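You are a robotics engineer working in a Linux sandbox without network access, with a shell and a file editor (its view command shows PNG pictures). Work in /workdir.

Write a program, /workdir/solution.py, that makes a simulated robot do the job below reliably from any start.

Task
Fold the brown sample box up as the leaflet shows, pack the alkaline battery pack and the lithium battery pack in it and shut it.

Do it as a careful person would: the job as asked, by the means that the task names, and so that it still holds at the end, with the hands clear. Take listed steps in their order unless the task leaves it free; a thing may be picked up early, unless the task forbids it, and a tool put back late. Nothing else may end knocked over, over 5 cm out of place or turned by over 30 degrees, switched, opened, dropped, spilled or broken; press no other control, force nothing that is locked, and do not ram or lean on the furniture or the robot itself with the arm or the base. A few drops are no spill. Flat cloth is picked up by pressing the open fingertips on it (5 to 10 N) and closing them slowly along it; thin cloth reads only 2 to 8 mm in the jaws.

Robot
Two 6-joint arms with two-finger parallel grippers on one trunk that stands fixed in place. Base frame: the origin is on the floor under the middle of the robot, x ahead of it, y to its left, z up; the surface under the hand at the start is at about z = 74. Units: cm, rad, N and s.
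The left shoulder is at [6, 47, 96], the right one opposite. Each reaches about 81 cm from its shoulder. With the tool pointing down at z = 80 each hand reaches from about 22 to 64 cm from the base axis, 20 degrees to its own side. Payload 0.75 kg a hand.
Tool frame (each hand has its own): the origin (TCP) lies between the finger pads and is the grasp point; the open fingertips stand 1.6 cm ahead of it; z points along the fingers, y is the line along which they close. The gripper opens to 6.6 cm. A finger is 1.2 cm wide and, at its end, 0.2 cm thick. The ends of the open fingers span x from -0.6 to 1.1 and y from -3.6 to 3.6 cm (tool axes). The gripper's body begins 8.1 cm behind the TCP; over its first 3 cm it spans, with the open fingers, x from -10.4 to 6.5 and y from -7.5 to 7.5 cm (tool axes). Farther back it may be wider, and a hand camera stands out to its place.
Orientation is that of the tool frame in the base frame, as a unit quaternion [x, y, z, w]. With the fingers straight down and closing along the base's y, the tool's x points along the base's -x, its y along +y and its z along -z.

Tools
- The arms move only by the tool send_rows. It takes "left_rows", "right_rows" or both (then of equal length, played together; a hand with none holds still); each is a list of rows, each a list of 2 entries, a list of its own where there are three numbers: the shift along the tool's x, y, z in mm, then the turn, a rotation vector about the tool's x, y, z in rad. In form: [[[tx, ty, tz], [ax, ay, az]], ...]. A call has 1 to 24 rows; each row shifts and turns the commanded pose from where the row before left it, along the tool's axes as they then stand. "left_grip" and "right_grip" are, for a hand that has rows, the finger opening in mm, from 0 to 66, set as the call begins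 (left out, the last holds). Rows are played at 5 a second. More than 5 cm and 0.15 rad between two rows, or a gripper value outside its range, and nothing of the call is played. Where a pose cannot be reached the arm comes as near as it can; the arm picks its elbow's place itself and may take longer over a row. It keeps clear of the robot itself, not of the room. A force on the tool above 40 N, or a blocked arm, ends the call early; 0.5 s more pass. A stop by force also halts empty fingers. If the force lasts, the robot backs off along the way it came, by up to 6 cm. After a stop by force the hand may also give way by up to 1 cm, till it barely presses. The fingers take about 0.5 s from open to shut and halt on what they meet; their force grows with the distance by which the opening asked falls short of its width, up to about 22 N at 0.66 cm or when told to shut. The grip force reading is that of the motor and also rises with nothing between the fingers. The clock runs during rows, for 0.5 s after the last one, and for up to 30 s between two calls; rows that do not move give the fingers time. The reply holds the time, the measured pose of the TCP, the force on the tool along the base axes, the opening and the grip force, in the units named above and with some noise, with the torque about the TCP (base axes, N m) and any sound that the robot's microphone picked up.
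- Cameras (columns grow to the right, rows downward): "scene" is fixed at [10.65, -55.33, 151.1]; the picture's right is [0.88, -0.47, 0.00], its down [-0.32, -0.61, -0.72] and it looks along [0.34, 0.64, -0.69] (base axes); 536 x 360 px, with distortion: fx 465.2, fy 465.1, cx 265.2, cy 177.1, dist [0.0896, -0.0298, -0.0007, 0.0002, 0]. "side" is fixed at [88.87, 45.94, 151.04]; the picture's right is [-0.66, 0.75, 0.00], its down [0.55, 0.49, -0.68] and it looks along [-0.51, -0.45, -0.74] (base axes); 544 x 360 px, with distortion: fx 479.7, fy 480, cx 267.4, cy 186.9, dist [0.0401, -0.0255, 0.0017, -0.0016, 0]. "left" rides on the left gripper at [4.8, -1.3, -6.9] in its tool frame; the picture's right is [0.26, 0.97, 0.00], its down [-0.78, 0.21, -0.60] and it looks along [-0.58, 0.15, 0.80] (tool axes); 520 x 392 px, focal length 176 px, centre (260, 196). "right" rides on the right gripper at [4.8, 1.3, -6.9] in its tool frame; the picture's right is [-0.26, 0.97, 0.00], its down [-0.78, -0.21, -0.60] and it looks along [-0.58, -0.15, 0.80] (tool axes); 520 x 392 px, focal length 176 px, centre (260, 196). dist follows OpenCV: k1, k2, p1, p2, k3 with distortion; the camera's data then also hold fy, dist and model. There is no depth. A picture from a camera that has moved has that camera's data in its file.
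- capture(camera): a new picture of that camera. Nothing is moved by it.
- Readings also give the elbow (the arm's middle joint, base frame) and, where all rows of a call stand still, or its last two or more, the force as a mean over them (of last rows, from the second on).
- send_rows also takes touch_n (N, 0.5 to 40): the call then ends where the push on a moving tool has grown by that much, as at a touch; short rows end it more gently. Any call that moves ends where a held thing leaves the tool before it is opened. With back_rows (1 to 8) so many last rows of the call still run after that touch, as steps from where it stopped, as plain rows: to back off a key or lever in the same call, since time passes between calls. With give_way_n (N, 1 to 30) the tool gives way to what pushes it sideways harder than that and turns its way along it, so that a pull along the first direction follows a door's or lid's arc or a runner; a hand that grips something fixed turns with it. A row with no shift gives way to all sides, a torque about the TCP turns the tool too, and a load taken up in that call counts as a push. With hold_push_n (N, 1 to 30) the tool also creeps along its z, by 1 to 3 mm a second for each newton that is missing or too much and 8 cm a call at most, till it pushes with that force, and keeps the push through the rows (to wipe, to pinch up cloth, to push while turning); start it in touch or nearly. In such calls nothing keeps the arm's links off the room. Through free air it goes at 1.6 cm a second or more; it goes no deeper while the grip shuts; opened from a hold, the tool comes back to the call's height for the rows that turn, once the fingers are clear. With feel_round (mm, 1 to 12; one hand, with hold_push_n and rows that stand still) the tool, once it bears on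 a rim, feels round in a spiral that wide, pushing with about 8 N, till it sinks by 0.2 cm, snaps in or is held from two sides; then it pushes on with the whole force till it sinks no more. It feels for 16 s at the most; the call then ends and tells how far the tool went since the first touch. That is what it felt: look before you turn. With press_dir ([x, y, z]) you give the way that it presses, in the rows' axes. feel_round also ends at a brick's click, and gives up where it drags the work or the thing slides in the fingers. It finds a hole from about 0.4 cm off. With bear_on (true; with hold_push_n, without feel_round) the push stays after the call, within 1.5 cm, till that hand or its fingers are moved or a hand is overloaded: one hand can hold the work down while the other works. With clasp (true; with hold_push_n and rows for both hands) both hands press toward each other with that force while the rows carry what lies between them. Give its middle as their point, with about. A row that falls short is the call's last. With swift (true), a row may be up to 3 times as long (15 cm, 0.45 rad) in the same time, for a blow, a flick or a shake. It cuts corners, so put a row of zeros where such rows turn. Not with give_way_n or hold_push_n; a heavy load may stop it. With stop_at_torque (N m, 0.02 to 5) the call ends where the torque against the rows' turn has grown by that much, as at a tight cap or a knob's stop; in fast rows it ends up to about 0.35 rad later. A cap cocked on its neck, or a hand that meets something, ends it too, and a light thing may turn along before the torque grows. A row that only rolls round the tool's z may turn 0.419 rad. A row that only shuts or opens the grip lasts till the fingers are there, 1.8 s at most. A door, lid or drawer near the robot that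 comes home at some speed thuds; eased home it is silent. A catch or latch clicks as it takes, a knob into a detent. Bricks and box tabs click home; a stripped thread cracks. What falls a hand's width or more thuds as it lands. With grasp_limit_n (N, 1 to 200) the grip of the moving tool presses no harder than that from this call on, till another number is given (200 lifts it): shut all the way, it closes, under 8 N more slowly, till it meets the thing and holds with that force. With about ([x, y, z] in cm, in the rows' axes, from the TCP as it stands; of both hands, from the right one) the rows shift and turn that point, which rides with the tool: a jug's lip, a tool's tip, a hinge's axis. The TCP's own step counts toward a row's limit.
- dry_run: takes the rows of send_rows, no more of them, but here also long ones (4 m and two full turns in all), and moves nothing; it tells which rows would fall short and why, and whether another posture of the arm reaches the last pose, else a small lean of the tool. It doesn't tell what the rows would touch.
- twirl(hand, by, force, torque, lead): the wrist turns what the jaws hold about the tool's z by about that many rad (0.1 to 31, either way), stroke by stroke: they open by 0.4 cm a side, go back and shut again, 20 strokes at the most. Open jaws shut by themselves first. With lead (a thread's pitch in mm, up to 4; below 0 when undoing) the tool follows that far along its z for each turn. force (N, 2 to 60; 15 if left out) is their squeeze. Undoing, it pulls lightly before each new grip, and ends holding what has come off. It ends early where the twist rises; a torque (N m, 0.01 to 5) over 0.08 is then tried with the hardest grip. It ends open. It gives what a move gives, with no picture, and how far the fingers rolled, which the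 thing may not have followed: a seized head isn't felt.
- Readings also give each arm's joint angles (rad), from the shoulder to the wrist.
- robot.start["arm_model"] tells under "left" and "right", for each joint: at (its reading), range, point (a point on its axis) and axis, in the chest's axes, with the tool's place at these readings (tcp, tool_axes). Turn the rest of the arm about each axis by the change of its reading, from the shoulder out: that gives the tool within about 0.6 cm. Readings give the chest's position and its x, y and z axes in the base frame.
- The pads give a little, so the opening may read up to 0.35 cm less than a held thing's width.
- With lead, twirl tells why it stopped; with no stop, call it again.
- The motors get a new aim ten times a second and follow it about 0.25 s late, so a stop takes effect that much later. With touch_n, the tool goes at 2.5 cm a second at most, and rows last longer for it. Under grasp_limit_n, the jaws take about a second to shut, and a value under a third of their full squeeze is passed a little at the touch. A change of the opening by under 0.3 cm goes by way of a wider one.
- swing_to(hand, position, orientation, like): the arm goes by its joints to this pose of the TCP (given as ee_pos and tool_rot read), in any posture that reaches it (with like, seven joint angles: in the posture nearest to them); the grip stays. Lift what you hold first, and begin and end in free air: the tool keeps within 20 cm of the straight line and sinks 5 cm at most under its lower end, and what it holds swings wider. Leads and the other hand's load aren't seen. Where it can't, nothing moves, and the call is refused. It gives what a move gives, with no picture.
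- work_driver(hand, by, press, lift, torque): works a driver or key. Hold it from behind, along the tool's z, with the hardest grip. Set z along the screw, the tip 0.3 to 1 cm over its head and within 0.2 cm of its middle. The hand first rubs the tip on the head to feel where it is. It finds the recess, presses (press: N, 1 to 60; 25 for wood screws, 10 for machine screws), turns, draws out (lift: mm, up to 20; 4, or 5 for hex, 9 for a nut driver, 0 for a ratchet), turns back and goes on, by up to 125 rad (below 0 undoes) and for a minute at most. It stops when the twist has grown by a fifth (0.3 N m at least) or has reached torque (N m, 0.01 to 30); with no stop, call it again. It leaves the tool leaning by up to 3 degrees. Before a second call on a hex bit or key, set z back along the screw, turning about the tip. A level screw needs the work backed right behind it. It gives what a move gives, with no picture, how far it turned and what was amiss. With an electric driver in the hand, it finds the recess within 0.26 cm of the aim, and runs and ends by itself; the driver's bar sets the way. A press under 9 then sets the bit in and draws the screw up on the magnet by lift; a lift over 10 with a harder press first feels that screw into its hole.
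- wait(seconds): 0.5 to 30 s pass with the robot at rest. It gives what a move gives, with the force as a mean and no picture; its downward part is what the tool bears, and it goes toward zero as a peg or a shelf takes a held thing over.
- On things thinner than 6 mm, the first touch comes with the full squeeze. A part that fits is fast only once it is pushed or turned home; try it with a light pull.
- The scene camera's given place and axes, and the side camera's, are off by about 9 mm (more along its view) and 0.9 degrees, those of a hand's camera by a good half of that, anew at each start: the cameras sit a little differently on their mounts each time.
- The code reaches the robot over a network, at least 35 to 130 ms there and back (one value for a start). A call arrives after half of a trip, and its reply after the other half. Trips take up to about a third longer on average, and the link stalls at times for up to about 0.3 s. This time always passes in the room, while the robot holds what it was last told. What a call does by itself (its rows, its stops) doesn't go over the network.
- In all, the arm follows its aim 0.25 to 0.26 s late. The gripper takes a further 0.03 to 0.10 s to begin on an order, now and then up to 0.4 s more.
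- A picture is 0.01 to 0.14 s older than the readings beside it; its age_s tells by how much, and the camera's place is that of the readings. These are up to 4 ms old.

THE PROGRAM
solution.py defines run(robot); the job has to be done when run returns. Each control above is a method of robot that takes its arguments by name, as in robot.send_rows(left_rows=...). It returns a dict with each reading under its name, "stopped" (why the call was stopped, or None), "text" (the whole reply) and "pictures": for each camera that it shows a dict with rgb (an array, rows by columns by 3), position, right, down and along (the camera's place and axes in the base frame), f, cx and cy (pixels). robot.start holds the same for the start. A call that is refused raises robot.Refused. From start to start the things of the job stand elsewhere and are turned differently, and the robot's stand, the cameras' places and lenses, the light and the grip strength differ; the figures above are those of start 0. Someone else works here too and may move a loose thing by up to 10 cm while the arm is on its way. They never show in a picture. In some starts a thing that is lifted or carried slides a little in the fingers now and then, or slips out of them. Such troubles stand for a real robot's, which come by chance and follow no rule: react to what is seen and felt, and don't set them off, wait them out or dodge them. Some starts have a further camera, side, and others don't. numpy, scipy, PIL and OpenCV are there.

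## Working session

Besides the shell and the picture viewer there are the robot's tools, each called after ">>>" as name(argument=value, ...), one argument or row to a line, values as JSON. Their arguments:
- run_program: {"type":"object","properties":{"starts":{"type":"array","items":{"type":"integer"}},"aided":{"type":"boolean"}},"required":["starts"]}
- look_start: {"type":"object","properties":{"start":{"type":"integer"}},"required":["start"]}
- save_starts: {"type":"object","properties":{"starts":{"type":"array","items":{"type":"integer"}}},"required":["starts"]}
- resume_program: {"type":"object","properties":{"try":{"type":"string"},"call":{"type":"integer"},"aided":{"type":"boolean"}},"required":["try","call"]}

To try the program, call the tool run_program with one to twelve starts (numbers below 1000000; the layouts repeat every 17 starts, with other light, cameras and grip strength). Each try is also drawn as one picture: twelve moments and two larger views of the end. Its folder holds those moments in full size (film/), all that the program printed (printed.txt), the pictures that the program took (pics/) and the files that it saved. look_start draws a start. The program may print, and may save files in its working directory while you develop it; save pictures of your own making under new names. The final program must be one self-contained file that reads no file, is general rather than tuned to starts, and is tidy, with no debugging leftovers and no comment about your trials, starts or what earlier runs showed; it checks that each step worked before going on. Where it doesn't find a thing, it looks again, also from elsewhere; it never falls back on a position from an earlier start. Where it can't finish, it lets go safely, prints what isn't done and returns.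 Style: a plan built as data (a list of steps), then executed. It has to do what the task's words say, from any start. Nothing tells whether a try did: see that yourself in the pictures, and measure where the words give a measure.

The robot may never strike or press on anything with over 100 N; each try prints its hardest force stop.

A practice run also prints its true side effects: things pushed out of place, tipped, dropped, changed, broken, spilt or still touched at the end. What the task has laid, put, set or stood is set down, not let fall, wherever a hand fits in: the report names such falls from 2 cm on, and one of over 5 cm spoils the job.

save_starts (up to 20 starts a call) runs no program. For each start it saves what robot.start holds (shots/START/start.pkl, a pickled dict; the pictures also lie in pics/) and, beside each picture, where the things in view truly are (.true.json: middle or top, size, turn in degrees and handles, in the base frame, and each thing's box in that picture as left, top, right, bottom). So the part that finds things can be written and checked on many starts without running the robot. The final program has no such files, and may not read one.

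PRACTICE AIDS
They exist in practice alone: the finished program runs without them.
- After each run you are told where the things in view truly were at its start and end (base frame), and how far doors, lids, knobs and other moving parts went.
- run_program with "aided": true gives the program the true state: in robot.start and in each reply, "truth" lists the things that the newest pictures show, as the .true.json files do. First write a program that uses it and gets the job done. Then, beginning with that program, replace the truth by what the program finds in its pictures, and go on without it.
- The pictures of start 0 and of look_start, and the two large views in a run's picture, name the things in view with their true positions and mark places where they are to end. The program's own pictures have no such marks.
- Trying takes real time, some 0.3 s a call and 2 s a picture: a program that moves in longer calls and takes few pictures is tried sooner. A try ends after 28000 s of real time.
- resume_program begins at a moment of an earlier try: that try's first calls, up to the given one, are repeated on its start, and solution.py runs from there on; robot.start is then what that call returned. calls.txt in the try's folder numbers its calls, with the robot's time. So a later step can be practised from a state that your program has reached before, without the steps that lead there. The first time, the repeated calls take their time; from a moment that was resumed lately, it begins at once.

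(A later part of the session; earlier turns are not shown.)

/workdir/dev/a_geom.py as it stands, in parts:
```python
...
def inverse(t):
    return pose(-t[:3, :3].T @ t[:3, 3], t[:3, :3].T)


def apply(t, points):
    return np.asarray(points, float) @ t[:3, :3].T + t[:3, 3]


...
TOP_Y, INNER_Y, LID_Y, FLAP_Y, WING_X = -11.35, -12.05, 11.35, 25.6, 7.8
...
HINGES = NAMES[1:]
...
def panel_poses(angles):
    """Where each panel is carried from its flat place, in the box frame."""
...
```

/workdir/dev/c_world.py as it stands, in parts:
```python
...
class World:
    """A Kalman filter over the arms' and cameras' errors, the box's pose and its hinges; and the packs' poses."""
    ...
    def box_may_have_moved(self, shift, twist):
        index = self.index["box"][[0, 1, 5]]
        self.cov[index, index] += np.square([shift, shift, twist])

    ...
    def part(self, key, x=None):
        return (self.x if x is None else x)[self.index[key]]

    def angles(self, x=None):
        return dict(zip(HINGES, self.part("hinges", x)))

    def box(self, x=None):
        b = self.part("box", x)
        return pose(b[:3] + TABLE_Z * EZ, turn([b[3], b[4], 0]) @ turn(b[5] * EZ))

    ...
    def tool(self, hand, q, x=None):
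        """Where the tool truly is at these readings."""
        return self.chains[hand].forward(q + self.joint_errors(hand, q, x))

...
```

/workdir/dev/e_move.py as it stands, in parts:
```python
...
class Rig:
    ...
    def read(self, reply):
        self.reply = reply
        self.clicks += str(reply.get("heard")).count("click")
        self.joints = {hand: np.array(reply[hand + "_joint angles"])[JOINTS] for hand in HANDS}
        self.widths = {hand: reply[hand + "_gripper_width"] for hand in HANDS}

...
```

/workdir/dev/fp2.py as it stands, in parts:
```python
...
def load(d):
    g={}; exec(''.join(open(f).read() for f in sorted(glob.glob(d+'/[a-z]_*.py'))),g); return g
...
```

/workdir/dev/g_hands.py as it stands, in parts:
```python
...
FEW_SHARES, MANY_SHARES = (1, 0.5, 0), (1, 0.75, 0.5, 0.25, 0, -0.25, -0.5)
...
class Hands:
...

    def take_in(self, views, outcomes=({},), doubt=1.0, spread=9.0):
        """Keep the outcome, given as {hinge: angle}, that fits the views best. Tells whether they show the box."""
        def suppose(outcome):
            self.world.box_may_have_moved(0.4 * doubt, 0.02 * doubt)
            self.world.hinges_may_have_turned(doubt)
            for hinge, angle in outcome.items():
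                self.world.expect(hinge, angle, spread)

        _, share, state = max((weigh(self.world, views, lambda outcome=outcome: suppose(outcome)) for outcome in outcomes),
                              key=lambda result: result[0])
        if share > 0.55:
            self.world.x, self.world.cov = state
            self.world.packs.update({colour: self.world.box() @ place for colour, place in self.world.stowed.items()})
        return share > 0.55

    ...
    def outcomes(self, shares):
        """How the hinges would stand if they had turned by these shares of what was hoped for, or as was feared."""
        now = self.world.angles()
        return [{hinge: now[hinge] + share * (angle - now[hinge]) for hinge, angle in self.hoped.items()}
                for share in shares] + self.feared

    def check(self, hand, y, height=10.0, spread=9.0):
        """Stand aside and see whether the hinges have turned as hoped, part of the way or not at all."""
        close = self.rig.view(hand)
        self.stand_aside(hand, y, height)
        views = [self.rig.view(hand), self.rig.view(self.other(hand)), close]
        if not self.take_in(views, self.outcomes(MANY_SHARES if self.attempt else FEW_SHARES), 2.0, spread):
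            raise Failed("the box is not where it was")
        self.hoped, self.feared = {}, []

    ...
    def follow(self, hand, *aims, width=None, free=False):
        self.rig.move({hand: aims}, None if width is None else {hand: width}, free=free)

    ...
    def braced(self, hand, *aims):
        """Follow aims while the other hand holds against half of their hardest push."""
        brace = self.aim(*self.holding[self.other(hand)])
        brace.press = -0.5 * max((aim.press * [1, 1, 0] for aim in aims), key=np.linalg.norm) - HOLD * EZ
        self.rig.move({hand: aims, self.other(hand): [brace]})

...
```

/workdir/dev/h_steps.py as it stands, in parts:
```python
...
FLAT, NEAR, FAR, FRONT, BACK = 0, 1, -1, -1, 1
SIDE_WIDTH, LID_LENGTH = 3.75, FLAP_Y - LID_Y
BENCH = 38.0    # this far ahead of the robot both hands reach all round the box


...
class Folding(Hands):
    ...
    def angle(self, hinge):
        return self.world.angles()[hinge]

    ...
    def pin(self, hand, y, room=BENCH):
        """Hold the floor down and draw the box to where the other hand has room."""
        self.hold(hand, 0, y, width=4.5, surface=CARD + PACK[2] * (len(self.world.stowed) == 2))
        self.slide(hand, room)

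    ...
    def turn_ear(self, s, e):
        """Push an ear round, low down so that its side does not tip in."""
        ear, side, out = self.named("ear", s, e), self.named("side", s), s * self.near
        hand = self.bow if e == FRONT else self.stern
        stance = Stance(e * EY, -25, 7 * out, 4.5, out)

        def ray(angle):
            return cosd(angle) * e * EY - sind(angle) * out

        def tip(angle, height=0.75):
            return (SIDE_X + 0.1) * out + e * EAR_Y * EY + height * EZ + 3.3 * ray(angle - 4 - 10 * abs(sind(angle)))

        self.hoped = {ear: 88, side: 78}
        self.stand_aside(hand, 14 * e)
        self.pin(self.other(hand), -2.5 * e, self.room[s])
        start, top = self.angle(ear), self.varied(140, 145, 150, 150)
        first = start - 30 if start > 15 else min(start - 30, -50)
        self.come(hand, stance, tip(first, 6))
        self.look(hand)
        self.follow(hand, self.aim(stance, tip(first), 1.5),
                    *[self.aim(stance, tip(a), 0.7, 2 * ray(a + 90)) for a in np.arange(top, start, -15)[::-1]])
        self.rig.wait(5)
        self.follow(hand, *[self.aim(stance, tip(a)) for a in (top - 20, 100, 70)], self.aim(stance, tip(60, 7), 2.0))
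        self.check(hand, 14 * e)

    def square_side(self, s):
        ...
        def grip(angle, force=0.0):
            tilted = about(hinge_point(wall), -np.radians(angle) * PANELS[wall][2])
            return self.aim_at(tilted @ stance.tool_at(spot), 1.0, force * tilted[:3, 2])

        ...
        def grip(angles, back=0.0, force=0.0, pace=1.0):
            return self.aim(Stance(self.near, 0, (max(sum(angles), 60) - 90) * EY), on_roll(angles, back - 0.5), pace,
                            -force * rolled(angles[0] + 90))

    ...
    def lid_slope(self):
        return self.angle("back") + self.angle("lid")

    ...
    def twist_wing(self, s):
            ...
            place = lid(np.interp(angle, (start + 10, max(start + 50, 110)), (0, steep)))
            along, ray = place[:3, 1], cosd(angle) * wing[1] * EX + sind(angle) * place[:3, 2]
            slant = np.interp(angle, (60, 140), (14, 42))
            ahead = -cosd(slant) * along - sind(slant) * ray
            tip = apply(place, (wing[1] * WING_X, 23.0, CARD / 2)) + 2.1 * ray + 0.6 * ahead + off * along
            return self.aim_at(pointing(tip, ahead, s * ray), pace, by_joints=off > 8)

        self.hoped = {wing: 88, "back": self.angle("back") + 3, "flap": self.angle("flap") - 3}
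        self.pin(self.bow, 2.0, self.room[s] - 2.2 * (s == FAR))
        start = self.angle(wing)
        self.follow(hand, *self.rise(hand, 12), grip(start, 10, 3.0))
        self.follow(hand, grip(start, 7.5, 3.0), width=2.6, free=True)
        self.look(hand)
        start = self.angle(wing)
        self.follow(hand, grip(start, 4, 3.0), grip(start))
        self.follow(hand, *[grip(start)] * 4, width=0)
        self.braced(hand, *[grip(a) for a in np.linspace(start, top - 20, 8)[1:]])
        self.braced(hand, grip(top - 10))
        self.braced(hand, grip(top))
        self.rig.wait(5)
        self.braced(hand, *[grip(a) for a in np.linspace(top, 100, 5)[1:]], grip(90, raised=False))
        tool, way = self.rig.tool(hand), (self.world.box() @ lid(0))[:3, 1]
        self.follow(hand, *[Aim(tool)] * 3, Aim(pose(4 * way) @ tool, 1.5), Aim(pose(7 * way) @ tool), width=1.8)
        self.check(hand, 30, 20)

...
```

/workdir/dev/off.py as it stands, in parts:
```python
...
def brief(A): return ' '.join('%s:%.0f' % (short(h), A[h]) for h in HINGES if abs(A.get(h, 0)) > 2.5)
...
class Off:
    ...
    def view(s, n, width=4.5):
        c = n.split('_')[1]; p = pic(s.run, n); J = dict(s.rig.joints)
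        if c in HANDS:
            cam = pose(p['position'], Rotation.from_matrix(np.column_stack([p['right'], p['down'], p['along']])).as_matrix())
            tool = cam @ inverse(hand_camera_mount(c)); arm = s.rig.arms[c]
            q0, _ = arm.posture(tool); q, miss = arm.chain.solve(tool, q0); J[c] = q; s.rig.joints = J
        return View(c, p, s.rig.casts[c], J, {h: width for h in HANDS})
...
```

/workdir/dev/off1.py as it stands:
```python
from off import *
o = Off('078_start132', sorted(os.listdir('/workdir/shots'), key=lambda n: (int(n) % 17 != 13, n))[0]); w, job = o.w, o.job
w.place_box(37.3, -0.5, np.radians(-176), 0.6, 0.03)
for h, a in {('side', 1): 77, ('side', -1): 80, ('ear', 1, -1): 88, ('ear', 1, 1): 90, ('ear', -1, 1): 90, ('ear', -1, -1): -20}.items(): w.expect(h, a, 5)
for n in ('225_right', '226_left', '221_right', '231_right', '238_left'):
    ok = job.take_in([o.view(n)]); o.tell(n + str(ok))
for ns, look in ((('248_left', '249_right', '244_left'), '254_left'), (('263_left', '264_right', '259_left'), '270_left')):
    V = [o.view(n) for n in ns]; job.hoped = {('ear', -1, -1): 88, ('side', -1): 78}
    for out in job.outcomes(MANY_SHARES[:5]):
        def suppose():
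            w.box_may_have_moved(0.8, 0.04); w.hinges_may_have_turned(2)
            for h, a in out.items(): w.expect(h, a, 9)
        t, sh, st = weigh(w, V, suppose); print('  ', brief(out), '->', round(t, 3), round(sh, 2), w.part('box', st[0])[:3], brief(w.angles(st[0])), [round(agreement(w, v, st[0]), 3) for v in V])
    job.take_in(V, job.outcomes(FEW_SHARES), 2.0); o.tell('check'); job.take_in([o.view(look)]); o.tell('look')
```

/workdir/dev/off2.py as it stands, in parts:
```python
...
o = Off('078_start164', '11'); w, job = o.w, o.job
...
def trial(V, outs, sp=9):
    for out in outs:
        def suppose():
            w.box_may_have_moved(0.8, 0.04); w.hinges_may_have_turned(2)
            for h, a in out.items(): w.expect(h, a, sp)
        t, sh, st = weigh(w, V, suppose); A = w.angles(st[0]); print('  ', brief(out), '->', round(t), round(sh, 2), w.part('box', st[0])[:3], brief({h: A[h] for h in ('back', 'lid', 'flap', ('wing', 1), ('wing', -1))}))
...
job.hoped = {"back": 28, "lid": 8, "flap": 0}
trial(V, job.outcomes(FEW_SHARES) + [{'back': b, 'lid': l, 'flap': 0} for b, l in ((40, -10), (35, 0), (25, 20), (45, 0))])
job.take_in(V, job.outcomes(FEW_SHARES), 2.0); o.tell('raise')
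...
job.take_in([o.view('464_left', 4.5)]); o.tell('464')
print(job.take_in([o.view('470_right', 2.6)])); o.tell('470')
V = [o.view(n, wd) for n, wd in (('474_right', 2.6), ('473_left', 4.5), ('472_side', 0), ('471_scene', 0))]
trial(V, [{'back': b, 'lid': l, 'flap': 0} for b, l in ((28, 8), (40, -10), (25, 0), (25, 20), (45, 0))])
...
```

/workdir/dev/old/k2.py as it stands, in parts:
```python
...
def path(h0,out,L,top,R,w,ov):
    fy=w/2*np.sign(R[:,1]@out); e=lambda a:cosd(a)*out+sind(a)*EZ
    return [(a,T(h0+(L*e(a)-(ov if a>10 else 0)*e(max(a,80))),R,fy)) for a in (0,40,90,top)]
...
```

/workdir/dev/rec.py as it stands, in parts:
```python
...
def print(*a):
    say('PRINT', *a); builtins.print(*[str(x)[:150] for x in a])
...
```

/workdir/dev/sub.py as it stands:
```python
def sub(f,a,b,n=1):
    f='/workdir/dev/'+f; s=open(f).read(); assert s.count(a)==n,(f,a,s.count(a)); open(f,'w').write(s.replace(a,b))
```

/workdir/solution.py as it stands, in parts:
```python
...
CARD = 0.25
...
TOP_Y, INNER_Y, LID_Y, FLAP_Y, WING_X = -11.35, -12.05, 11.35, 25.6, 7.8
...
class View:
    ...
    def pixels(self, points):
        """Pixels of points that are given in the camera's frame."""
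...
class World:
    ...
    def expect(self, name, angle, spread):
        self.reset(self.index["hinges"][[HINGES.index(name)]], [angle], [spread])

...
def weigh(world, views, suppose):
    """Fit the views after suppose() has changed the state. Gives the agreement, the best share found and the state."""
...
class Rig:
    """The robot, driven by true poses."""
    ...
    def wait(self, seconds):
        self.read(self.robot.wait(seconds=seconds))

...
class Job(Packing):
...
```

View /workdir/v/b.png

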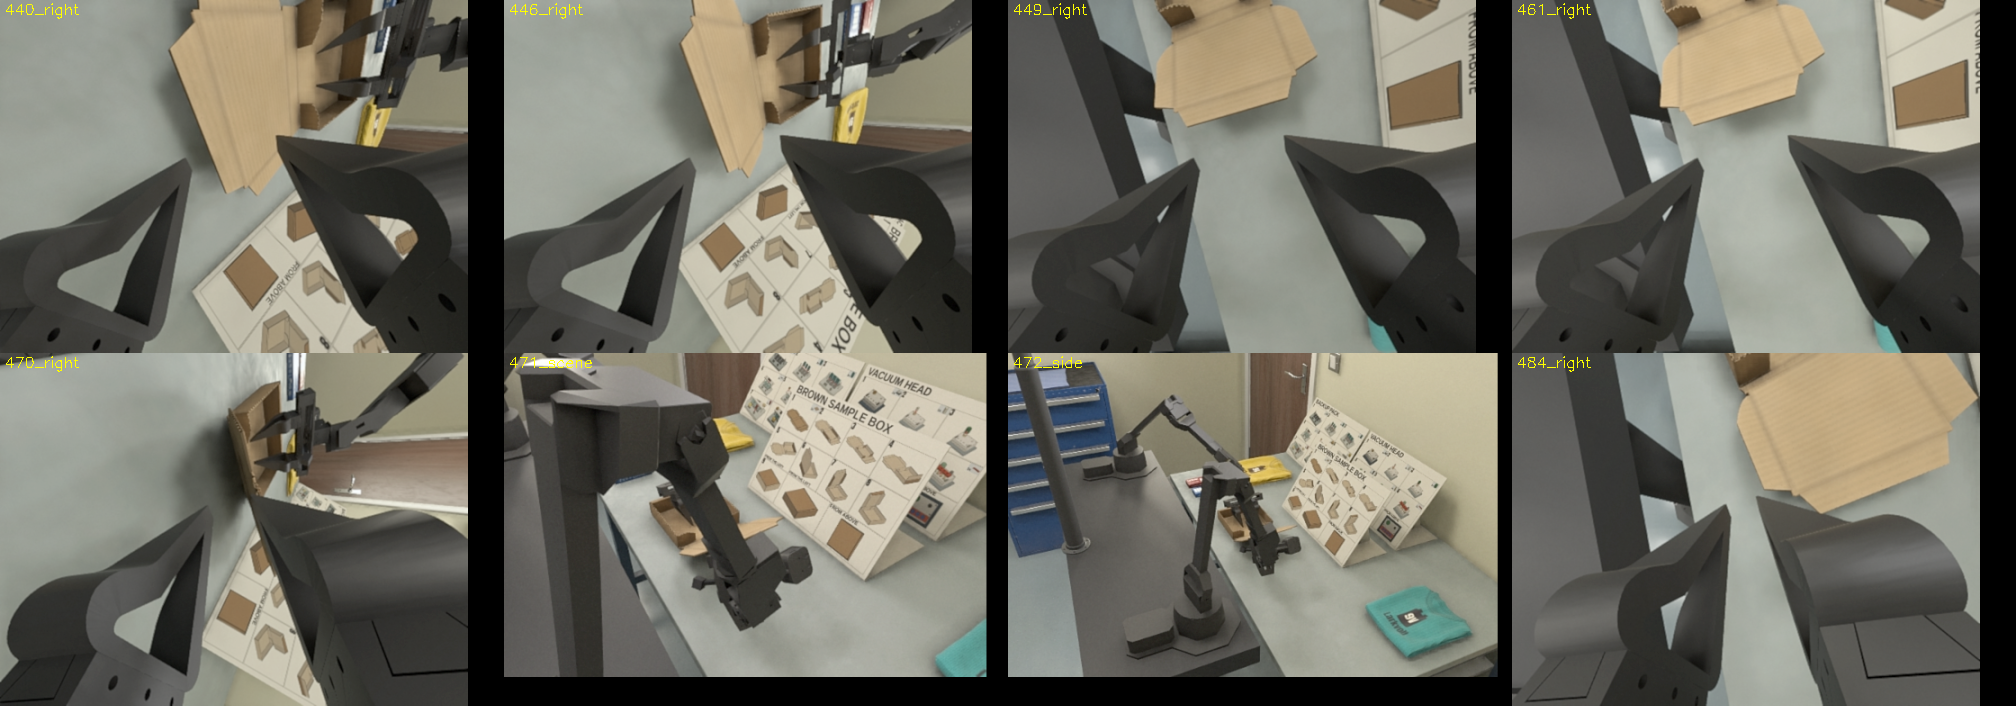

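```bash
cd /workdir/dev; cat > off3.py <<'E'
exec(open('off2.py').read().split("print(job.take_in([o.view('470_right'")[0].replace("trial(V, job.outcomes(FEW_SHARES) + [{'back': b, 'lid': l, 'flap': 0} for b, l in ((40, -10), (35, 0), (25, 20), (45, 0))])", ""))
x0, c0 = w.x.copy(), w.cov.copy()
def wing():
    p = w.box() @ panel_poses(w.angles())['lid']; q = o.view('470_right').joints['right']; return apply(inverse(w.tool('right', q)) @ p, (WING_X + 2.1, 23, 0))
V = [o.view(n, wd) for n, wd in (('474_right', 2.6), ('473_left', 4.5), ('472_side', 0), ('471_scene', 0))]
for bx, by, yaw in ((40.2, 2, 180), (39.6, 1.8, 182), (40.8, 1.8, 182)):
    for name, views, doubt in (('own', V[:1], 1), ('all', V, 2.5), ('own last', V[1:] + V[:1], 2.5), ('others', V[1:], 2.5), ('left', V[1:2], 1)):
        w.x, w.cov = x0.copy(), c0.copy(); i = w.index['box']; w.x[i[0]], w.x[i[1]], w.x[i[5]] = bx, by, np.radians(yaw - 360); w.box_may_have_moved(0.7, 0.04)
        ok = job.take_in(views, doubt=doubt); A = w.angles(); print(bx, name, ok, w.part('box')[:3], brief({h: A[h] for h in ('back', 'lid', 'flap', ('wing', 1))}), wing())
E
timeout 120 python off3.py | tail -15 &
python - <<'E'
import pickle,glob
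for f in sorted(glob.glob('/workdir/runs/075_start*/log.pkl'))[:12]:
    d=pickle.load(open(f,'rb')); marks=sorted((int(k[1]),v['done']) for k,v in d['notes'].items() if k[0]=='mark'); out=[]
    for i,(n,kw,r) in enumerate(d['log']):
        st=[s for c,s in marks if c<i][-1:] 
        for h in ('left','right'):
            if kw.get(h+'_grip')==0 and st and st[0] in (1,2,20,21,22):
                nx=d['log'][i+1][2]
                out.append('%d:%.2f/%.0f>%.2f'%(st[0],r[h+'_gripper_width'],r[h+'_grasp_force'],nx.get(h+'_gripper_width',-1)))
    print(f[14:26],' '.join(out))
E
wait
```

```text
075_start103 1:0.00/23>-1.00 1:0.00/21>0.00 1:0.00/21>-1.00 1:0.00/23>-1.00 1:0.00/21>-1.00 2:0.00/23>0.00 2:0.00/22>-1.00 2:0.00/22>-1.00 20:0.19/29>0.19 21:0.19/29>0.20 22:0.19/29>0.18
075_start141 1:0.00/26>-1.00 1:0.00/26>0.00 1:0.00/26>-1.00 2:0.00/26>0.00 2:0.00/24>-1.00 2:0.00/25>-1.00 20:0.17/33>0.20 21:0.17/33>0.22 22:0.17/33>0.17
075_start82/ 1:0.00/21>-1.00 1:0.00/21>0.00 1:0.00/21>-1.00 1:0.00/21>-1.00 1:0.00/21>-1.00 2:0.00/21>0.00 2:0.00/21>-1.00 20:0.19/26>0.21 21:0.19/27>0.21 22:0.19/27>0.19 22:0.19/27>0.19
075_start83/ 1:0.00/26>-1.00 1:0.00/25>-1.00 2:0.00/26>0.00 2:0.00/26>-1.00 2:0.00/26>-1.00 20:0.19/33>0.19 21:0.19/33>0.19 22:0.19/33>0.19 22:0.19/33>0.19
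075_start89/ 1:0.00/23>-1.00 1:0.00/23>-1.00 2:0.00/23>0.00 2:0.00/23>-1.00 2:0.00/22>-1.00 20:0.19/30>0.19 21:0.19/30>0.23 22:0.19/30>0.19
075_start91/ 1:0.00/25>-1.00 1:0.00/26>0.00 1:0.00/26>-1.00 2:0.00/25>0.00 2:0.00/23>-1.00 20:0.17/33>0.21 21:0.17/33>0.17 22:0.17/33>0.17 22:0.17/33>0.17
075_start92/ 1:0.00/16>-1.00 1:0.00/15>0.00 1:0.00/14>-1.00 1:0.00/16>-1.00 1:0.00/15>-1.00 2:0.00/15>0.00 2:0.00/16>-1.00 2:0.00/16>-1.00 20:0.00/16>0.00 20:0.19/20>0.22 21:0.19/20>0.22 22:0.19/20>0.22
075_start93/ 1:0.00/19>-1.00 1:0.00/19>-1.00 2:0.00/19>0.00 2:0.00/18>-1.00 2:0.00/19>-1.00 20:0.00/19>0.00 20:0.20/24>0.20 21:0.20/24>0.20 22:0.20/24>0.20 22:0.20/24>0.20
075_start94/ 1:0.00/26>-1.00 1:0.00/26>0.00 1:0.00/26>-1.00 2:0.00/26>0.00 2:0.00/25>-1.00 20:0.19/33>0.19 21:0.19/33>0.19 22:0.19/33>0.19
075_start96/ 1:0.00/23>-1.00 1:0.00/22>0.00 1:0.00/22>-1.00 1:0.00/23>-1.00 1:0.00/22>-1.00 2:0.00/23>0.00 2:0.00/21>-1.00 20:0.00/22>0.00 20:0.23/30>0.19 21:0.21/29>0.23 22:0.21/28>0.21
075_start97/ 1:0.00/26>-1.00 1:0.00/26>0.00 1:0.00/26>-1.00 1:0.00/26>-1.00 1:0.00/26>-1.00 2:0.00/26>0.00 2:0.00/26>-1.00 2:0.00/26>-1.00 20:0.18/33>0.20 21:0.20/33>0.20 22:0.18/33>0.18
075_start98/ 1:0.00/25>-1.00 1:0.00/23>-1.00 2:0.00/25>0.00 2:0.00/25>-1.00 2:0.00/25>-1.00 20:0.18/32>0.19 21:0.18/32>0.20 22:0.18/32>0.19
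40.2 own False [40.2   2.   -0.25] B:33 [3.39 0.05 8.43]
40.2 all True [40.21  1.93 -0.28] B:34 L:-4 P:-3 w+:5 [2.89 0.03 8.38]
40.2 own last True [40.05  1.77 -0.31] B:35 [2.94 1.05 8.25]
40.2 others True [39.92  1.67 -0.25] B:35 [3.18 0.85 8.06]
40.2 left True [39.94  1.65 -0.25] B:33 [ 3.25 -0.15  8.03]
39.6 own False [39.6   1.8  -0.25] B:33 [ 3.17 -0.23  8.01]
39.6 all True [40.23  1.94 -0.28] B:34 L:-4 P:-3 w+:5 [2.88 0.03 8.39]
39.6 own last True [40.04  1.77 -0.31] B:35 [2.92 1.05 8.25]
39.6 others True [39.91  1.67 -0.25] B:35 [3.16 0.85 8.05]
39.6 left True [39.93  1.66 -0.25] B:33 [ 3.21 -0.18  8.02]
40.8 own False [40.8   1.8  -0.25] B:33 [ 2.   -0.25  8.27]
40.8 all True [40.23  1.94 -0.28] B:34 L:-4 P:-3 w+:5 [2.89 0.04 8.39]
40.8 own last True [40.09  1.78 -0.3 ] B:36 [2.94 1.54 8.3 ]
40.8 others True [39.92  1.67 -0.25] B:35 [3.17 0.9  8.06]
40.8 left True [39.94  1.66 -0.25] B:33 [ 3.21 -0.17  8.03]
```

```bash
cd /workdir; for s in 92 93 96 94; do echo == $s; awk '/^STEP 20/{on=1} /^STEP 21/{on=0} on' runs/075_start$s/log.txt | sed -E 's/#[0-9]+ t[0-9]+ //; s/F:[0-9]+ T:[0-9]+ I:[0-9]+ //; s/ s\+:[0-9]+//; s/ e\+\+.*//' | cut -c1-130 | head -14; done; cd dev; python - <<'E'
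import pickle,glob,sys,numpy as np
sys.path.insert(0,'/workdir')
for f in sorted(glob.glob('/workdir/runs/07[5]_start*/log.pkl')+glob.glob('/workdir/runs/05[78]_start*/log.pkl')):
    d=pickle.load(open(f,'rb')); marks=sorted((int(k[1]),v['done']) for k,v in d['notes'].items() if k[0]=='mark'); out=[]
    from solution import HINGES, World
    idx=World(dict(d['log'][0][2])).index['hinges'] if 'idx' not in dir() else idx
    for i,(n,kw,r) in enumerate(d['log']):
        st=[s for c,s in marks if c<i][-1:]
        if st and st[0] in (20,21):
            v=d['notes'].get(('see',i))
            if v and len(v['outcomes'])==1 and v['truth']:
                A=dict(zip(HINGES,v['x'][idx])); P=dict(zip(HINGES,v['prior'][0][idx])); T=v['truth']; sl=lambda a:a['back']+a['lid']
                last='%d:%s%+.1f>%+.1f w%+.0f'%(st[0],'' if v['ok'] else '?',sl(P)-sl(T),sl(A)-sl(T),A['wing',1]-T['wing',1])
            for h in ('left','right'):
                if kw.get(h+'_grip')==0: out.append(last+(' MISS' if r[h+'_gripper_width']<0.08 else ''))
    print(f[14:26],' | '.join(out))
E
```

```text
== 92
STEP 20 fold the near wing in attempt 0 37.7 2.0 -178 | B:34
   BIAS -0.14 0.11 0.06
   look 0.0 -0.1 0.1 err[T:-10 I:8 e--:-5] 37.7 2.0 -178 | B:34
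  l -0.1 2.1 0.6 e 0.0 0.2 -0.1 F -9 10 17 37.7 1.9 -178 | B:34
  l -3.4 2.4 0.5 e 0.8 0.1 -0.1 F 2 1 20 40.1 1.7 -179 | B:36
   look UNSEEN 0.9 0.2 1.1 err[T:-10 I:8 B:-5 e--:-5] 40.1 1.7 -179 | B:36
   look 0.2 -0.1 -0.7 err[T:-10 I:7 B:-6 e--:-5] 40.1 1.7 -179 | B:36
  r 6.4 20.2 8.4 e -0.2 0.9 -0.1 F 16 15 9 40.7 3.4 -169 | B:42 L:-12 P:-4 w+:24
  r 6.2 20.4 8.2 e -0.1 1.0 -0.2 F 15 16 9 40.7 3.4 -169 | B:38 L:-11 P:-8 w+:34
  r 6.1 20.5 8.0 e -0.1 1.0 0.0 F 13 17 9 40.7 3.4 -168 | B:33 L:-8 P:-8 w+:46
  r 7.7 19.8 9.0 e -0.1 0.0 -0.1 F -9 -4 -5 40.7 3.4 -168 | B:36 w+:25
   check 0.1 -0.0 -0.2 err[T:-10 I:6 e--:-5] 40.7 3.2 -168 | B:36 w+:25
STEP 20 fold the near wing in attempt 1 40.7 3.2 -168 | B:36 w+:25
  l 0.9 2.6 0.4 e -0.1 -0.1 -0.0 F -3 3 18 40.5 3.3 -169 | B:36 w+:25
== 93
STEP 20 fold the near wing in attempt 0 37.0 -0.2 -177 | B:33
   BIAS -0.31 0.05 -0.26
   look 0.5 0.4 0.7 err[T:-8 I:7 e+-:5 e--:-4] 37.0 -0.2 -177 | B:33
  l -0.3 2.1 0.3 e 0.0 0.1 0.1 F -3 5 19 37.0 -0.2 -177 | B:33
  l -3.7 2.4 0.4 e 0.1 -0.0 0.0 F 1 3 18 40.2 -0.4 -180 | B:37
   look 0.6 0.4 0.2 err[T:-8 I:7 e+-:5 e--:-4] 40.1 -0.3 -180 | B:37
  r 6.2 19.8 8.7 e -0.1 0.1 0.2 F 9 4 2 41.1 0.9 179 | B:42 L:-26
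  r 6.0 19.9 8.5 e -0.1 0.1 0.0 F 9 3 2 41.1 0.9 178 | B:42 L:-26
  r 5.9 20.0 8.3 e -0.1 0.2 0.1 F 9 2 2 41.1 0.8 178 | B:42 L:-26
  r 7.5 19.3 9.3 e 0.4 0.2 -0.4 F -8 -4 -4 41.0 0.8 178 | B:42 L:-26
   check 0.3 0.6 0.9 err[T:-8 I:7 B:-17 L:21 P:-5 w+:5 e+-:5 e--:-4] 41.0 0.7 178 | B:42 L:-26
STEP 20 fold the near wing in attempt 1 41.0 0.7 178 | B:42 L:-26
   BIAS -0.00 -0.00 -0.00
   look 0.6 0.6 -0.1 err[T:-8 I:7 B:-17 L:20 P:-5 w+:6 e+-:5 e--:-4] 40.9 0.7 178 | B:42 L:-26
== 96
STEP 20 fold the near wing in attempt 0 38.5 3.1 -179 | B:34
   BIAS -0.14 -0.21 0.03
   look 0.1 -0.7 -0.5 err[T:-14 I:10 e+-:-5 e--:-7] 38.5 3.1 -179 | B:34
  l -0.1 1.8 0.6 e -0.1 0.2 0.1 F -1 1 18 38.5 3.1 -179 | B:34
  l -2.7 2.0 0.7 e 0.2 0.1 0.0 F -1 4 18 40.6 2.9 179 | B:36
   look 0.2 -0.3 -0.7 err[T:-14 I:10 B:-5 e+-:-6 e--:-7] 40.6 2.9 179 | B:36
  r 6.4 19.8 8.6 e 0.0 -0.0 -0.0 F 10 5 1 40.9 4.3 179 | B:42 L:-30
  r 6.2 19.9 8.4 e -0.0 0.1 0.0 F 11 5 3 40.9 4.3 179 | B:42 L:-30
  r 6.1 20.1 8.1 e -0.1 0.0 0.0 F 9 4 3 40.9 4.2 179 | B:42 L:-30
  r 7.7 19.3 9.2 e 0.2 -0.1 -0.0 F -9 -5 -5 40.9 4.1 179 | B:42 L:-30
   check -0.2 -0.1 -0.9 err[T:-14 I:10 B:-18 L:22 P:-7 w+:6 e+-:-6 e--:-7] 40.9 4.0 179 | B:42 L:-30
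STEP 20 fold the near wing in attempt 1 40.9 4.0 179 | B:42 L:-30
   BIAS -0.16 -0.12 0.16
   look 0.3 -0.1 -0.2 err[T:-14 I:10 B:-18 L:22 P:-6 w+:5 e+-:-6 e--:-7] 40.9 3.9 178 | B:42 L:-30
== 94
STEP 20 fold the near wing in attempt 0 38.0 1.3 -180 | B:34
   BIAS 0.02 0.08 0.35
   look -0.0 -0.2 0.3 err[T:-14 I:13 e+-:5 e--:-5] 38.0 1.3 -180 | B:34
  l 0.0 2.1 0.9 e 0.1 -0.1 -0.3 F 3 -6 16 37.9 1.4 -180 | B:34
  l -2.9 2.0 0.6 e 0.3 -0.0 -0.0 F 9 -7 20 40.5 1.3 180 | B:37
   look 0.1 -0.1 -0.3 err[T:-14 I:13 e+-:5 e--:-5] 40.6 1.3 180 | B:37
  r 6.5 19.3 9.9 e 0.1 -0.1 -0.0 F 11 5 3 40.2 1.6 -179 | B:33 L:3 w+:140
  r 6.3 19.5 9.7 e -0.0 0.1 -0.2 F 12 6 2 40.2 1.6 -179 | B:34 P:-11 w+:148
  r 6.2 19.6 9.5 e 0.1 0.3 -0.5 F 12 4 0 40.3 1.6 -180 | B:38 L:-9 P:-11 w+:149
  r 7.8 18.8 10.5 e 0.0 0.4 -0.5 F -11 -4 -6 40.3 1.6 -180 | B:39 L:-7 w+:91
   check 0.1 -0.2 0.0 err[T:-14 I:13 e+-:5 e--:-5] 40.4 1.6 -180 | B:38 w+:88
057_start68/ 
057_start69/ 20:-2.7>-4.1 w+2 | 21:-3.5>+0.4 w-4
057_start70/ 20:-2.9>-0.1 w-1 | 21:-1.5>-0.0 w-3
057_start71/ 20:-4.3>-0.6 w-2 | 21:-1.0>-0.1 w-4
057_start72/ 20:-3.3>-0.5 w+1 | 21:+1.2>+0.1 w-4
057_start73/ 20:-3.2>-0.6 w-1 | 21:-1.3>-0.1 w-1
057_start74/ 
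057_start75/ 20:-3.9>-0.8 w+0 | 21:-0.3>-0.3 w-3
057_start76/ 20:-3.7>-2.9 w-1 | 21:-2.5>-0.7 w-4
057_start77/ 20:-4.6>-4.9 w+4 | 21:-4.6>-0.5 w-4
057_start78/ 20:-3.9>-1.2 w+1 | 21:-0.2>+0.2 w-4
057_start84/ 20:-3.3>-0.1 w+0 | 21:-0.9>+0.1 w-3
058_start100 20:-3.3>-1.5 w-2 | 21:-0.5>-0.1 w-3
058_start101 20:-3.5>-1.3 w-2 | 21:-1.5>-0.3 w-4
058_start79/ 20:-4.0>-2.4 w-1 | 21:-0.5>-0.2 w-3
058_start80/ 20:-3.6>-1.8 w-1 | 21:-2.2>-0.8 w-2
058_start81/ 20:-2.7>-0.7 w-2 | 21:-0.1>-0.2 w-4
058_start85/ 20:-1.9>+0.2 w-1 | 21:+0.2>+0.0 w-3
058_start86/ 20:-3.7>-3.1 w-1 | 21:-1.7>-0.4 w-3
058_start87/ 20:-1.2>-0.3 w-1 | 21:+0.5>+0.1 w-2
058_start88/ 20:-5.1>-4.5 w-1 | 21:-1.8>-0.5 w-4
058_start90/ 20:-2.3>+0.0 w-1 | 21:-1.3>+0.1 w-1
058_start95/ 20:-3.3>+0.1 w-1 | 21:-1.5>-0.8 w-4
058_start99/ 20:-4.3>-4.8 w+3 MISS | 20:+3.3>+3.4 w+4 | 21:+3.0>+2.1 w-5
075_start103 20:-2.9>-0.8 w-1 | 21:+0.6>-0.0 w-3
075_start141 20:-1.9>-0.8 w-1 | 21:+2.8>+0.4 w+1
075_start82/ 20:-2.3>-0.5 w-0 | 21:-0.5>+0.1 w-2
075_start83/ 20:-3.9>-0.1 w-0 | 21:-0.0>-0.5 w-3
075_start89/ 20:-2.8>-0.4 w-1 | 21:-0.6>+0.2 w-2
075_start91/ 20:-0.9>-0.2 w-0 | 21:+0.7>-0.6 w-2
075_start92/ 20:-3.4>-5.9 w-0 MISS | 20:-0.2>-0.6 w-1 | 21:-2.1>-1.1 w-3
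075_start93/ 20:-4.8>-3.9 w-1 MISS | 20:+4.6>+3.6 w+6 | 21:+1.3>+1.8 w-4
075_start94/ 20:-3.2>-0.3 w-2 | 21:-0.4>+0.0 w-3
075_start96/ 20:-3.5>-5.4 w-1 MISS | 20:+3.8>+4.3 w+5 | 21:+3.0>+2.0 w-5
075_start97/ 20:-3.9>-3.3 w+1 | 21:-0.3>+0.1 w-4
075_start98/ 20:-3.0>-0.1 w-2 | 21:+0.0>-0.4 w-3
```

```bash
cd /workdir/dev; python - <<'E'
from sub import *
sub('h_steps.py', """        self.pin(self.bow, 2.0, self.room[s] - 2.2 * (s == FAR))
        start = self.angle(wing)
        self.follow(hand, *self.rise(hand, 12), grip(start, 10, 3.0))
        self.follow(hand, grip(start, 7.5, 3.0), width=2.6, free=True)
""", """        self.pin(self.bow, 2.0, self.room[s] - 2.2 * (s == FAR))
        if s == NEAR and not self.attempt:
            self.world.expect("back", self.angle("back") + LID_RISE, 1.5)
        start = self.angle(wing)
        self.follow(hand, *self.rise(hand, 12), grip(start, 10, 3.0))
        self.follow(hand, grip(start, 7.5, 3.0), width=3.6 if s == NEAR and start < 30 else 2.6, free=True)
""", 1)
sub('h_steps.py', """        self.braced(hand, *[grip(a) for a in np.linspace(start, top - 20, 8)[1:]])
        self.braced(hand, grip(top - 10))
        self.braced(hand, grip(top))
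        self.rig.wait(5)
        self.braced(hand, *[grip(a) for a in np.linspace(top, 100, 5)[1:]], grip(90, raised=False))
""", """        if self.rig.widths[hand] > CARD / 4:
            self.braced(hand, *[grip(a) for a in np.linspace(start, top - 20, 8)[1:]])
            self.braced(hand, grip(top - 10))
            self.braced(hand, grip(top))
            self.rig.wait(5)
            self.braced(hand, *[grip(a) for a in np.linspace(top, 100, 5)[1:]], grip(90, raised=False))
        else:
            print("The fingers have missed the wing.")
""", 1)
sub('h_steps.py', "SIDE_WIDTH, LID_LENGTH = 3.75, FLAP_Y - LID_Y\n", "SIDE_WIDTH, LID_LENGTH = 3.75, FLAP_Y - LID_Y\nLID_RISE = 3.0    # degrees by which the freshly raised lid stands steeper with the floor held down\n", 1)
sub('h_steps.py', "        self.check(hand, 14 * e)\n", "        self.check(hand, 14 * e, favour=500 * self.attempt)\n", 1)
sub('g_hands.py', '''    def take_in(self, views, outcomes=({},), doubt=1.0, spread=9.0):
        """Keep the outcome, given as {hinge: angle}, that fits the views best. Tells whether they show the box."""
''', '''    def take_in(self, views, outcomes=({},), doubt=1.0, spread=9.0, favour=0.0):
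        """Keep the outcome, given as {hinge: angle}, that fits the views best. Tells whether they show the box.

        Card is hard to see against card, so the first outcome may be given a lead of so many pixels."""
''', 1)
sub('g_hands.py', """        _, share, state = max((weigh(self.world, views, lambda outcome=outcome: suppose(outcome)) for outcome in outcomes),
                              key=lambda result: result[0])
""", """        results = [weigh(self.world, views, lambda outcome=outcome: suppose(outcome)) for outcome in outcomes]
        _, share, state = max(results, key=lambda result: result[0] + favour * (result is results[0]))
""", 1)
sub('g_hands.py', "    def check(self, hand, y, height=10.0, spread=9.0):", "    def check(self, hand, y, height=10.0, spread=9.0, favour=0.0):", 1)
sub('g_hands.py', "self.outcomes(MANY_SHARES if self.attempt else FEW_SHARES), 2.0, spread):", "self.outcomes(MANY_SHARES if self.attempt else FEW_SHARES), 2.0, spread, favour):", 1)
E
cat [a-j]_*.py > ../solution.py; python -m py_compile ../solution.py; python -m pyflakes ../solution.py 2>/dev/null; diff old/v11/solution.txt ../solution.py; sed -n 1,12p h_steps.py
sed -i 's/job.take_in(V, job.outcomes(FEW_SHARES), 2.0); o.tell/job.take_in(V, job.outcomes(MANY_SHARES if ns[0][1] == "6" else FEW_SHARES), 2.0, 9.0, 500 * (ns[0][1] == "6")); o.tell/; s/MANY_SHARES\[:5\]/()/' off1.py; timeout 100 python off1.py | tail -4 &
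cat > off4.py <<'E'
import pickle,glob,sys,cv2
sys.path.insert(0,'/workdir')
from solution import *
from multiprocessing import Pool
def one(f):
    d=pickle.load(open(f,'rb')); L=d['log']
    def dec(r): return dict(r, pictures={c: dict(p, rgb=cv2.imdecode(p['rgb'],1)) for c,p in r['pictures'].items()})
    class R: start=dec(L[0][2])
    rig=Rig(R); job=Job(rig); w=rig.world
    marks=sorted((int(k[1]),v['done']) for k,v in d['notes'].items() if k[0]=='mark')
    m=[c for c,s in marks if s==20]
    if not m: return ''
    sees=[(k[1],v) for k,v in d['notes'].items() if k[0]=='see' and k[1]>m[0] and v['views'][0][1]==('right' if np.cos(v['x'][w.index['box']][5])<0 else 'left')]
    i,v=sees[0]; T=v['truth']; out=f[14:26]
    for rise in (0,3):
        w.x,w.cov,w.packs=v['prior'][0].copy(),v['prior'][1].copy(),dict(v['prior'][2])
        if rise: w.expect('back',job.angle('back')+rise,1.5)
        call,c=v['views'][0]; r=dec(L[call][2]); rig.read(r); ok=job.take_in([rig.view(c,r)])
        out+=' | %s %+.1f w%+.0f'%(ok,job.lid_slope()-T['back']-T['lid'],job.angle(('wing',1))-T['wing',1])
    return out
with Pool(4) as p: print('\n'.join(p.map(one,sorted(glob.glob('/workdir/runs/075_start*/log.pkl')+glob.glob('/workdir/runs/058_start*/log.pkl')))))
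E
OMP_NUM_THREADS=1 timeout 100 python off4.py; wait
```

```text
995,996c995,998
<     def take_in(self, views, outcomes=({},), doubt=1.0, spread=9.0):
<         """Keep the outcome, given as {hinge: angle}, that fits the views best. Tells whether they show the box."""
---
>     def take_in(self, views, outcomes=({},), doubt=1.0, spread=9.0, favour=0.0):
>         """Keep the outcome, given as {hinge: angle}, that fits the views best. Tells whether they show the box.
> 
>         Card is hard to see against card, so the first outcome may be given a lead of so many pixels."""
1003,1004c1005,1006
<         _, share, state = max((weigh(self.world, views, lambda outcome=outcome: suppose(outcome)) for outcome in outcomes),
<                               key=lambda result: result[0])
---
>         results = [weigh(self.world, views, lambda outcome=outcome: suppose(outcome)) for outcome in outcomes]
>         _, share, state = max(results, key=lambda result: result[0] + favour * (result is results[0]))
1021c1023
<     def check(self, hand, y, height=10.0, spread=9.0):
---
>     def check(self, hand, y, height=10.0, spread=9.0, favour=0.0):
1026c1028
<         if not self.take_in(views, self.outcomes(MANY_SHARES if self.attempt else FEW_SHARES), 2.0, spread):
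---
>         if not self.take_in(views, self.outcomes(MANY_SHARES if self.attempt else FEW_SHARES), 2.0, spread, favour):
1151a1154
> LID_RISE = 3.0    # degrees by which the freshly raised lid stands steeper with the floor held down
1285c1288
<         self.check(hand, 14 * e)
---
>         self.check(hand, 14 * e, favour=500 * self.attempt)
1486a1490,1491
>         if s == NEAR and not self.attempt:
>             self.world.expect("back", self.angle("back") + LID_RISE, 1.5)
1489c1494
<         self.follow(hand, grip(start, 7.5, 3.0), width=2.6, free=True)
---
>         self.follow(hand, grip(start, 7.5, 3.0), width=3.6 if s == NEAR and start < 30 else 2.6, free=True)
1494,1498c1499,1506
<         self.braced(hand, *[grip(a) for a in np.linspace(start, top - 20, 8)[1:]])
<         self.braced(hand, grip(top - 10))
<         self.braced(hand, grip(top))
<         self.rig.wait(5)
<         self.braced(hand, *[grip(a) for a in np.linspace(top, 100, 5)[1:]], grip(90, raised=False))
---
>         if self.rig.widths[hand] > CARD / 4:
>             self.braced(hand, *[grip(a) for a in np.linspace(start, top - 20, 8)[1:]])
>             self.braced(hand, grip(top - 10))
>             self.braced(hand, grip(top))
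>             self.rig.wait(5)
>             self.braced(hand, *[grip(a) for a in np.linspace(top, 100, 5)[1:]], grip(90, raised=False))
>         else:
>             print("The fingers have missed the wing.")


# ---------------------------------------------------------------- folding

ROLL, SPRUNG, LATCHED = ("front", "top", "inner"), (52, 55, 63), (89, 80, 99)
PART_ROLLED = (52, 30, 12), (52, 45, 12), (52, 55, 5), (52, 55, 20), (52, 55, 35), (52, 55, 50)
LID, SHUT = ("back", "lid", "flap"), (88, 92, 86)
BACKING = Stance(EY, -45, width=4.0)
FLAT, NEAR, FAR, FRONT, BACK = 0, 1, -1, -1, 1
SIDE_WIDTH, LID_LENGTH = 3.75, FLAP_Y - LID_Y
LID_RISE = 3.0    # degrees by which the freshly raised lid stands steeper with the floor held down
BENCH = 38.0    # this far ahead of the robot both hands reach all round the box
check [36.86  0.48 -0.01] -173.5 s+:75 e++:91 e+-:90 s-:68 e-+:91 e--:51
look [37.38  0.27 -0.01] -174.6 s+:75 e++:91 e+-:90 s-:67 e-+:91 e--:52
check [37.22  0.19 -0.01] -174.0 s+:75 e++:91 e+-:90 s-:67 e-+:92 e--:86
look [37.36 -0.05 -0.01] -174.9 F:3 s+:75 e++:91 e+-:90 s-:67 e-+:93 e--:86
multiprocessing.pool.RemoteTraceback: 
"""
Traceback (most recent call last):
  File "/workdir/dev/off4.py", line 18, in one
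    call,c=v['views'][0]; r=dec(L[call][2]); rig.read(r); ok=job.take_in([rig.view(c,r)])
                                             ~~~~~~~~^^^
  File "/workdir/solution.py", line 844, in read
    self.joints = {hand: np.array(reply[hand + "_joint angles"])[JOINTS] for hand in HANDS}
                                  ~~~~~^^^^^^^^^^^^^^^^^^^^^^^^
KeyError: 'left_joint angles'
"""

The above exception was the direct cause of the following exception:

Traceback (most recent call last):
  File "/workdir/dev/off4.py", line 21, in <module>
    with Pool(4) as p: print('\n'.join(p.map(one,sorted(glob.glob('/workdir/runs/075_start*/log.pkl')+glob.glob('/workdir/runs/058_start*/log.pkl')))))
                                       ~~~~~^^^^^^^^^^^^^^^^^^^^^^^^^^^^^^^^^^^^^^^^^^^^^^^^^^^^^^^^^^^^^^^^^^^^^^^^^^^^^^^^^^^^^^^^^^^^^^^^^^^^^^^^^
KeyError: 'left_joint angles'
```

```bash
cd /workdir && mkdir -p dev/old/v12 && cp solution.py dev/old/v12/solution.txt && python -m py_compile solution.py && wc -l solution.py && diff dev/old/v11/solution.txt solution.py
```

```text
2034 solution.py
995,996c995,998
<     def take_in(self, views, outcomes=({},), doubt=1.0, spread=9.0):
<         """Keep the outcome, given as {hinge: angle}, that fits the views best. Tells whether they show the box."""
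---
>     def take_in(self, views, outcomes=({},), doubt=1.0, spread=9.0, favour=0.0):
>         """Keep the outcome, given as {hinge: angle}, that fits the views best. Tells whether they show the box.
> 
>         Card is hard to see against card, so the first outcome may be given a lead of so many pixels."""
1003,1004c1005,1006
<         _, share, state = max((weigh(self.world, views, lambda outcome=outcome: suppose(outcome)) for outcome in outcomes),
<                               key=lambda result: result[0])
---
>         results = [weigh(self.world, views, lambda outcome=outcome: suppose(outcome)) for outcome in outcomes]
>         _, share, state = max(results, key=lambda result: result[0] + favour * (result is results[0]))
1021c1023
<     def check(self, hand, y, height=10.0, spread=9.0):
---
>     def check(self, hand, y, height=10.0, spread=9.0, favour=0.0):
1026c1028
<         if not self.take_in(views, self.outcomes(MANY_SHARES if self.attempt else FEW_SHARES), 2.0, spread):
---
>         if not self.take_in(views, self.outcomes(MANY_SHARES if self.attempt else FEW_SHARES), 2.0, spread, favour):
1151a1154
> LID_RISE = 3.0    # degrees by which the freshly raised lid stands steeper with the floor held down
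1285c1288
<         self.check(hand, 14 * e)
---
>         self.check(hand, 14 * e, favour=500 * self.attempt)
1486a1490,1491
>         if s == NEAR and not self.attempt:
>             self.world.expect("back", self.angle("back") + LID_RISE, 1.5)
1489c1494
<         self.follow(hand, grip(start, 7.5, 3.0), width=2.6, free=True)
---
>         self.follow(hand, grip(start, 7.5, 3.0), width=3.6 if s == NEAR and start < 30 else 2.6, free=True)
1494,1498c1499,1506
<         self.braced(hand, *[grip(a) for a in np.linspace(start, top - 20, 8)[1:]])
<         self.braced(hand, grip(top - 10))
<         self.braced(hand, grip(top))
<         self.rig.wait(5)
<         self.braced(hand, *[grip(a) for a in np.linspace(top, 100, 5)[1:]], grip(90, raised=False))
---
>         if self.rig.widths[hand] > CARD / 4:
>             self.braced(hand, *[grip(a) for a in np.linspace(start, top - 20, 8)[1:]])
>             self.braced(hand, grip(top - 10))
>             self.braced(hand, grip(top))
>             self.rig.wait(5)
>             self.braced(hand, *[grip(a) for a in np.linspace(top, 100, 5)[1:]], grip(90, raised=False))
>         else:
>             print("The fingers have missed the wing.")
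```

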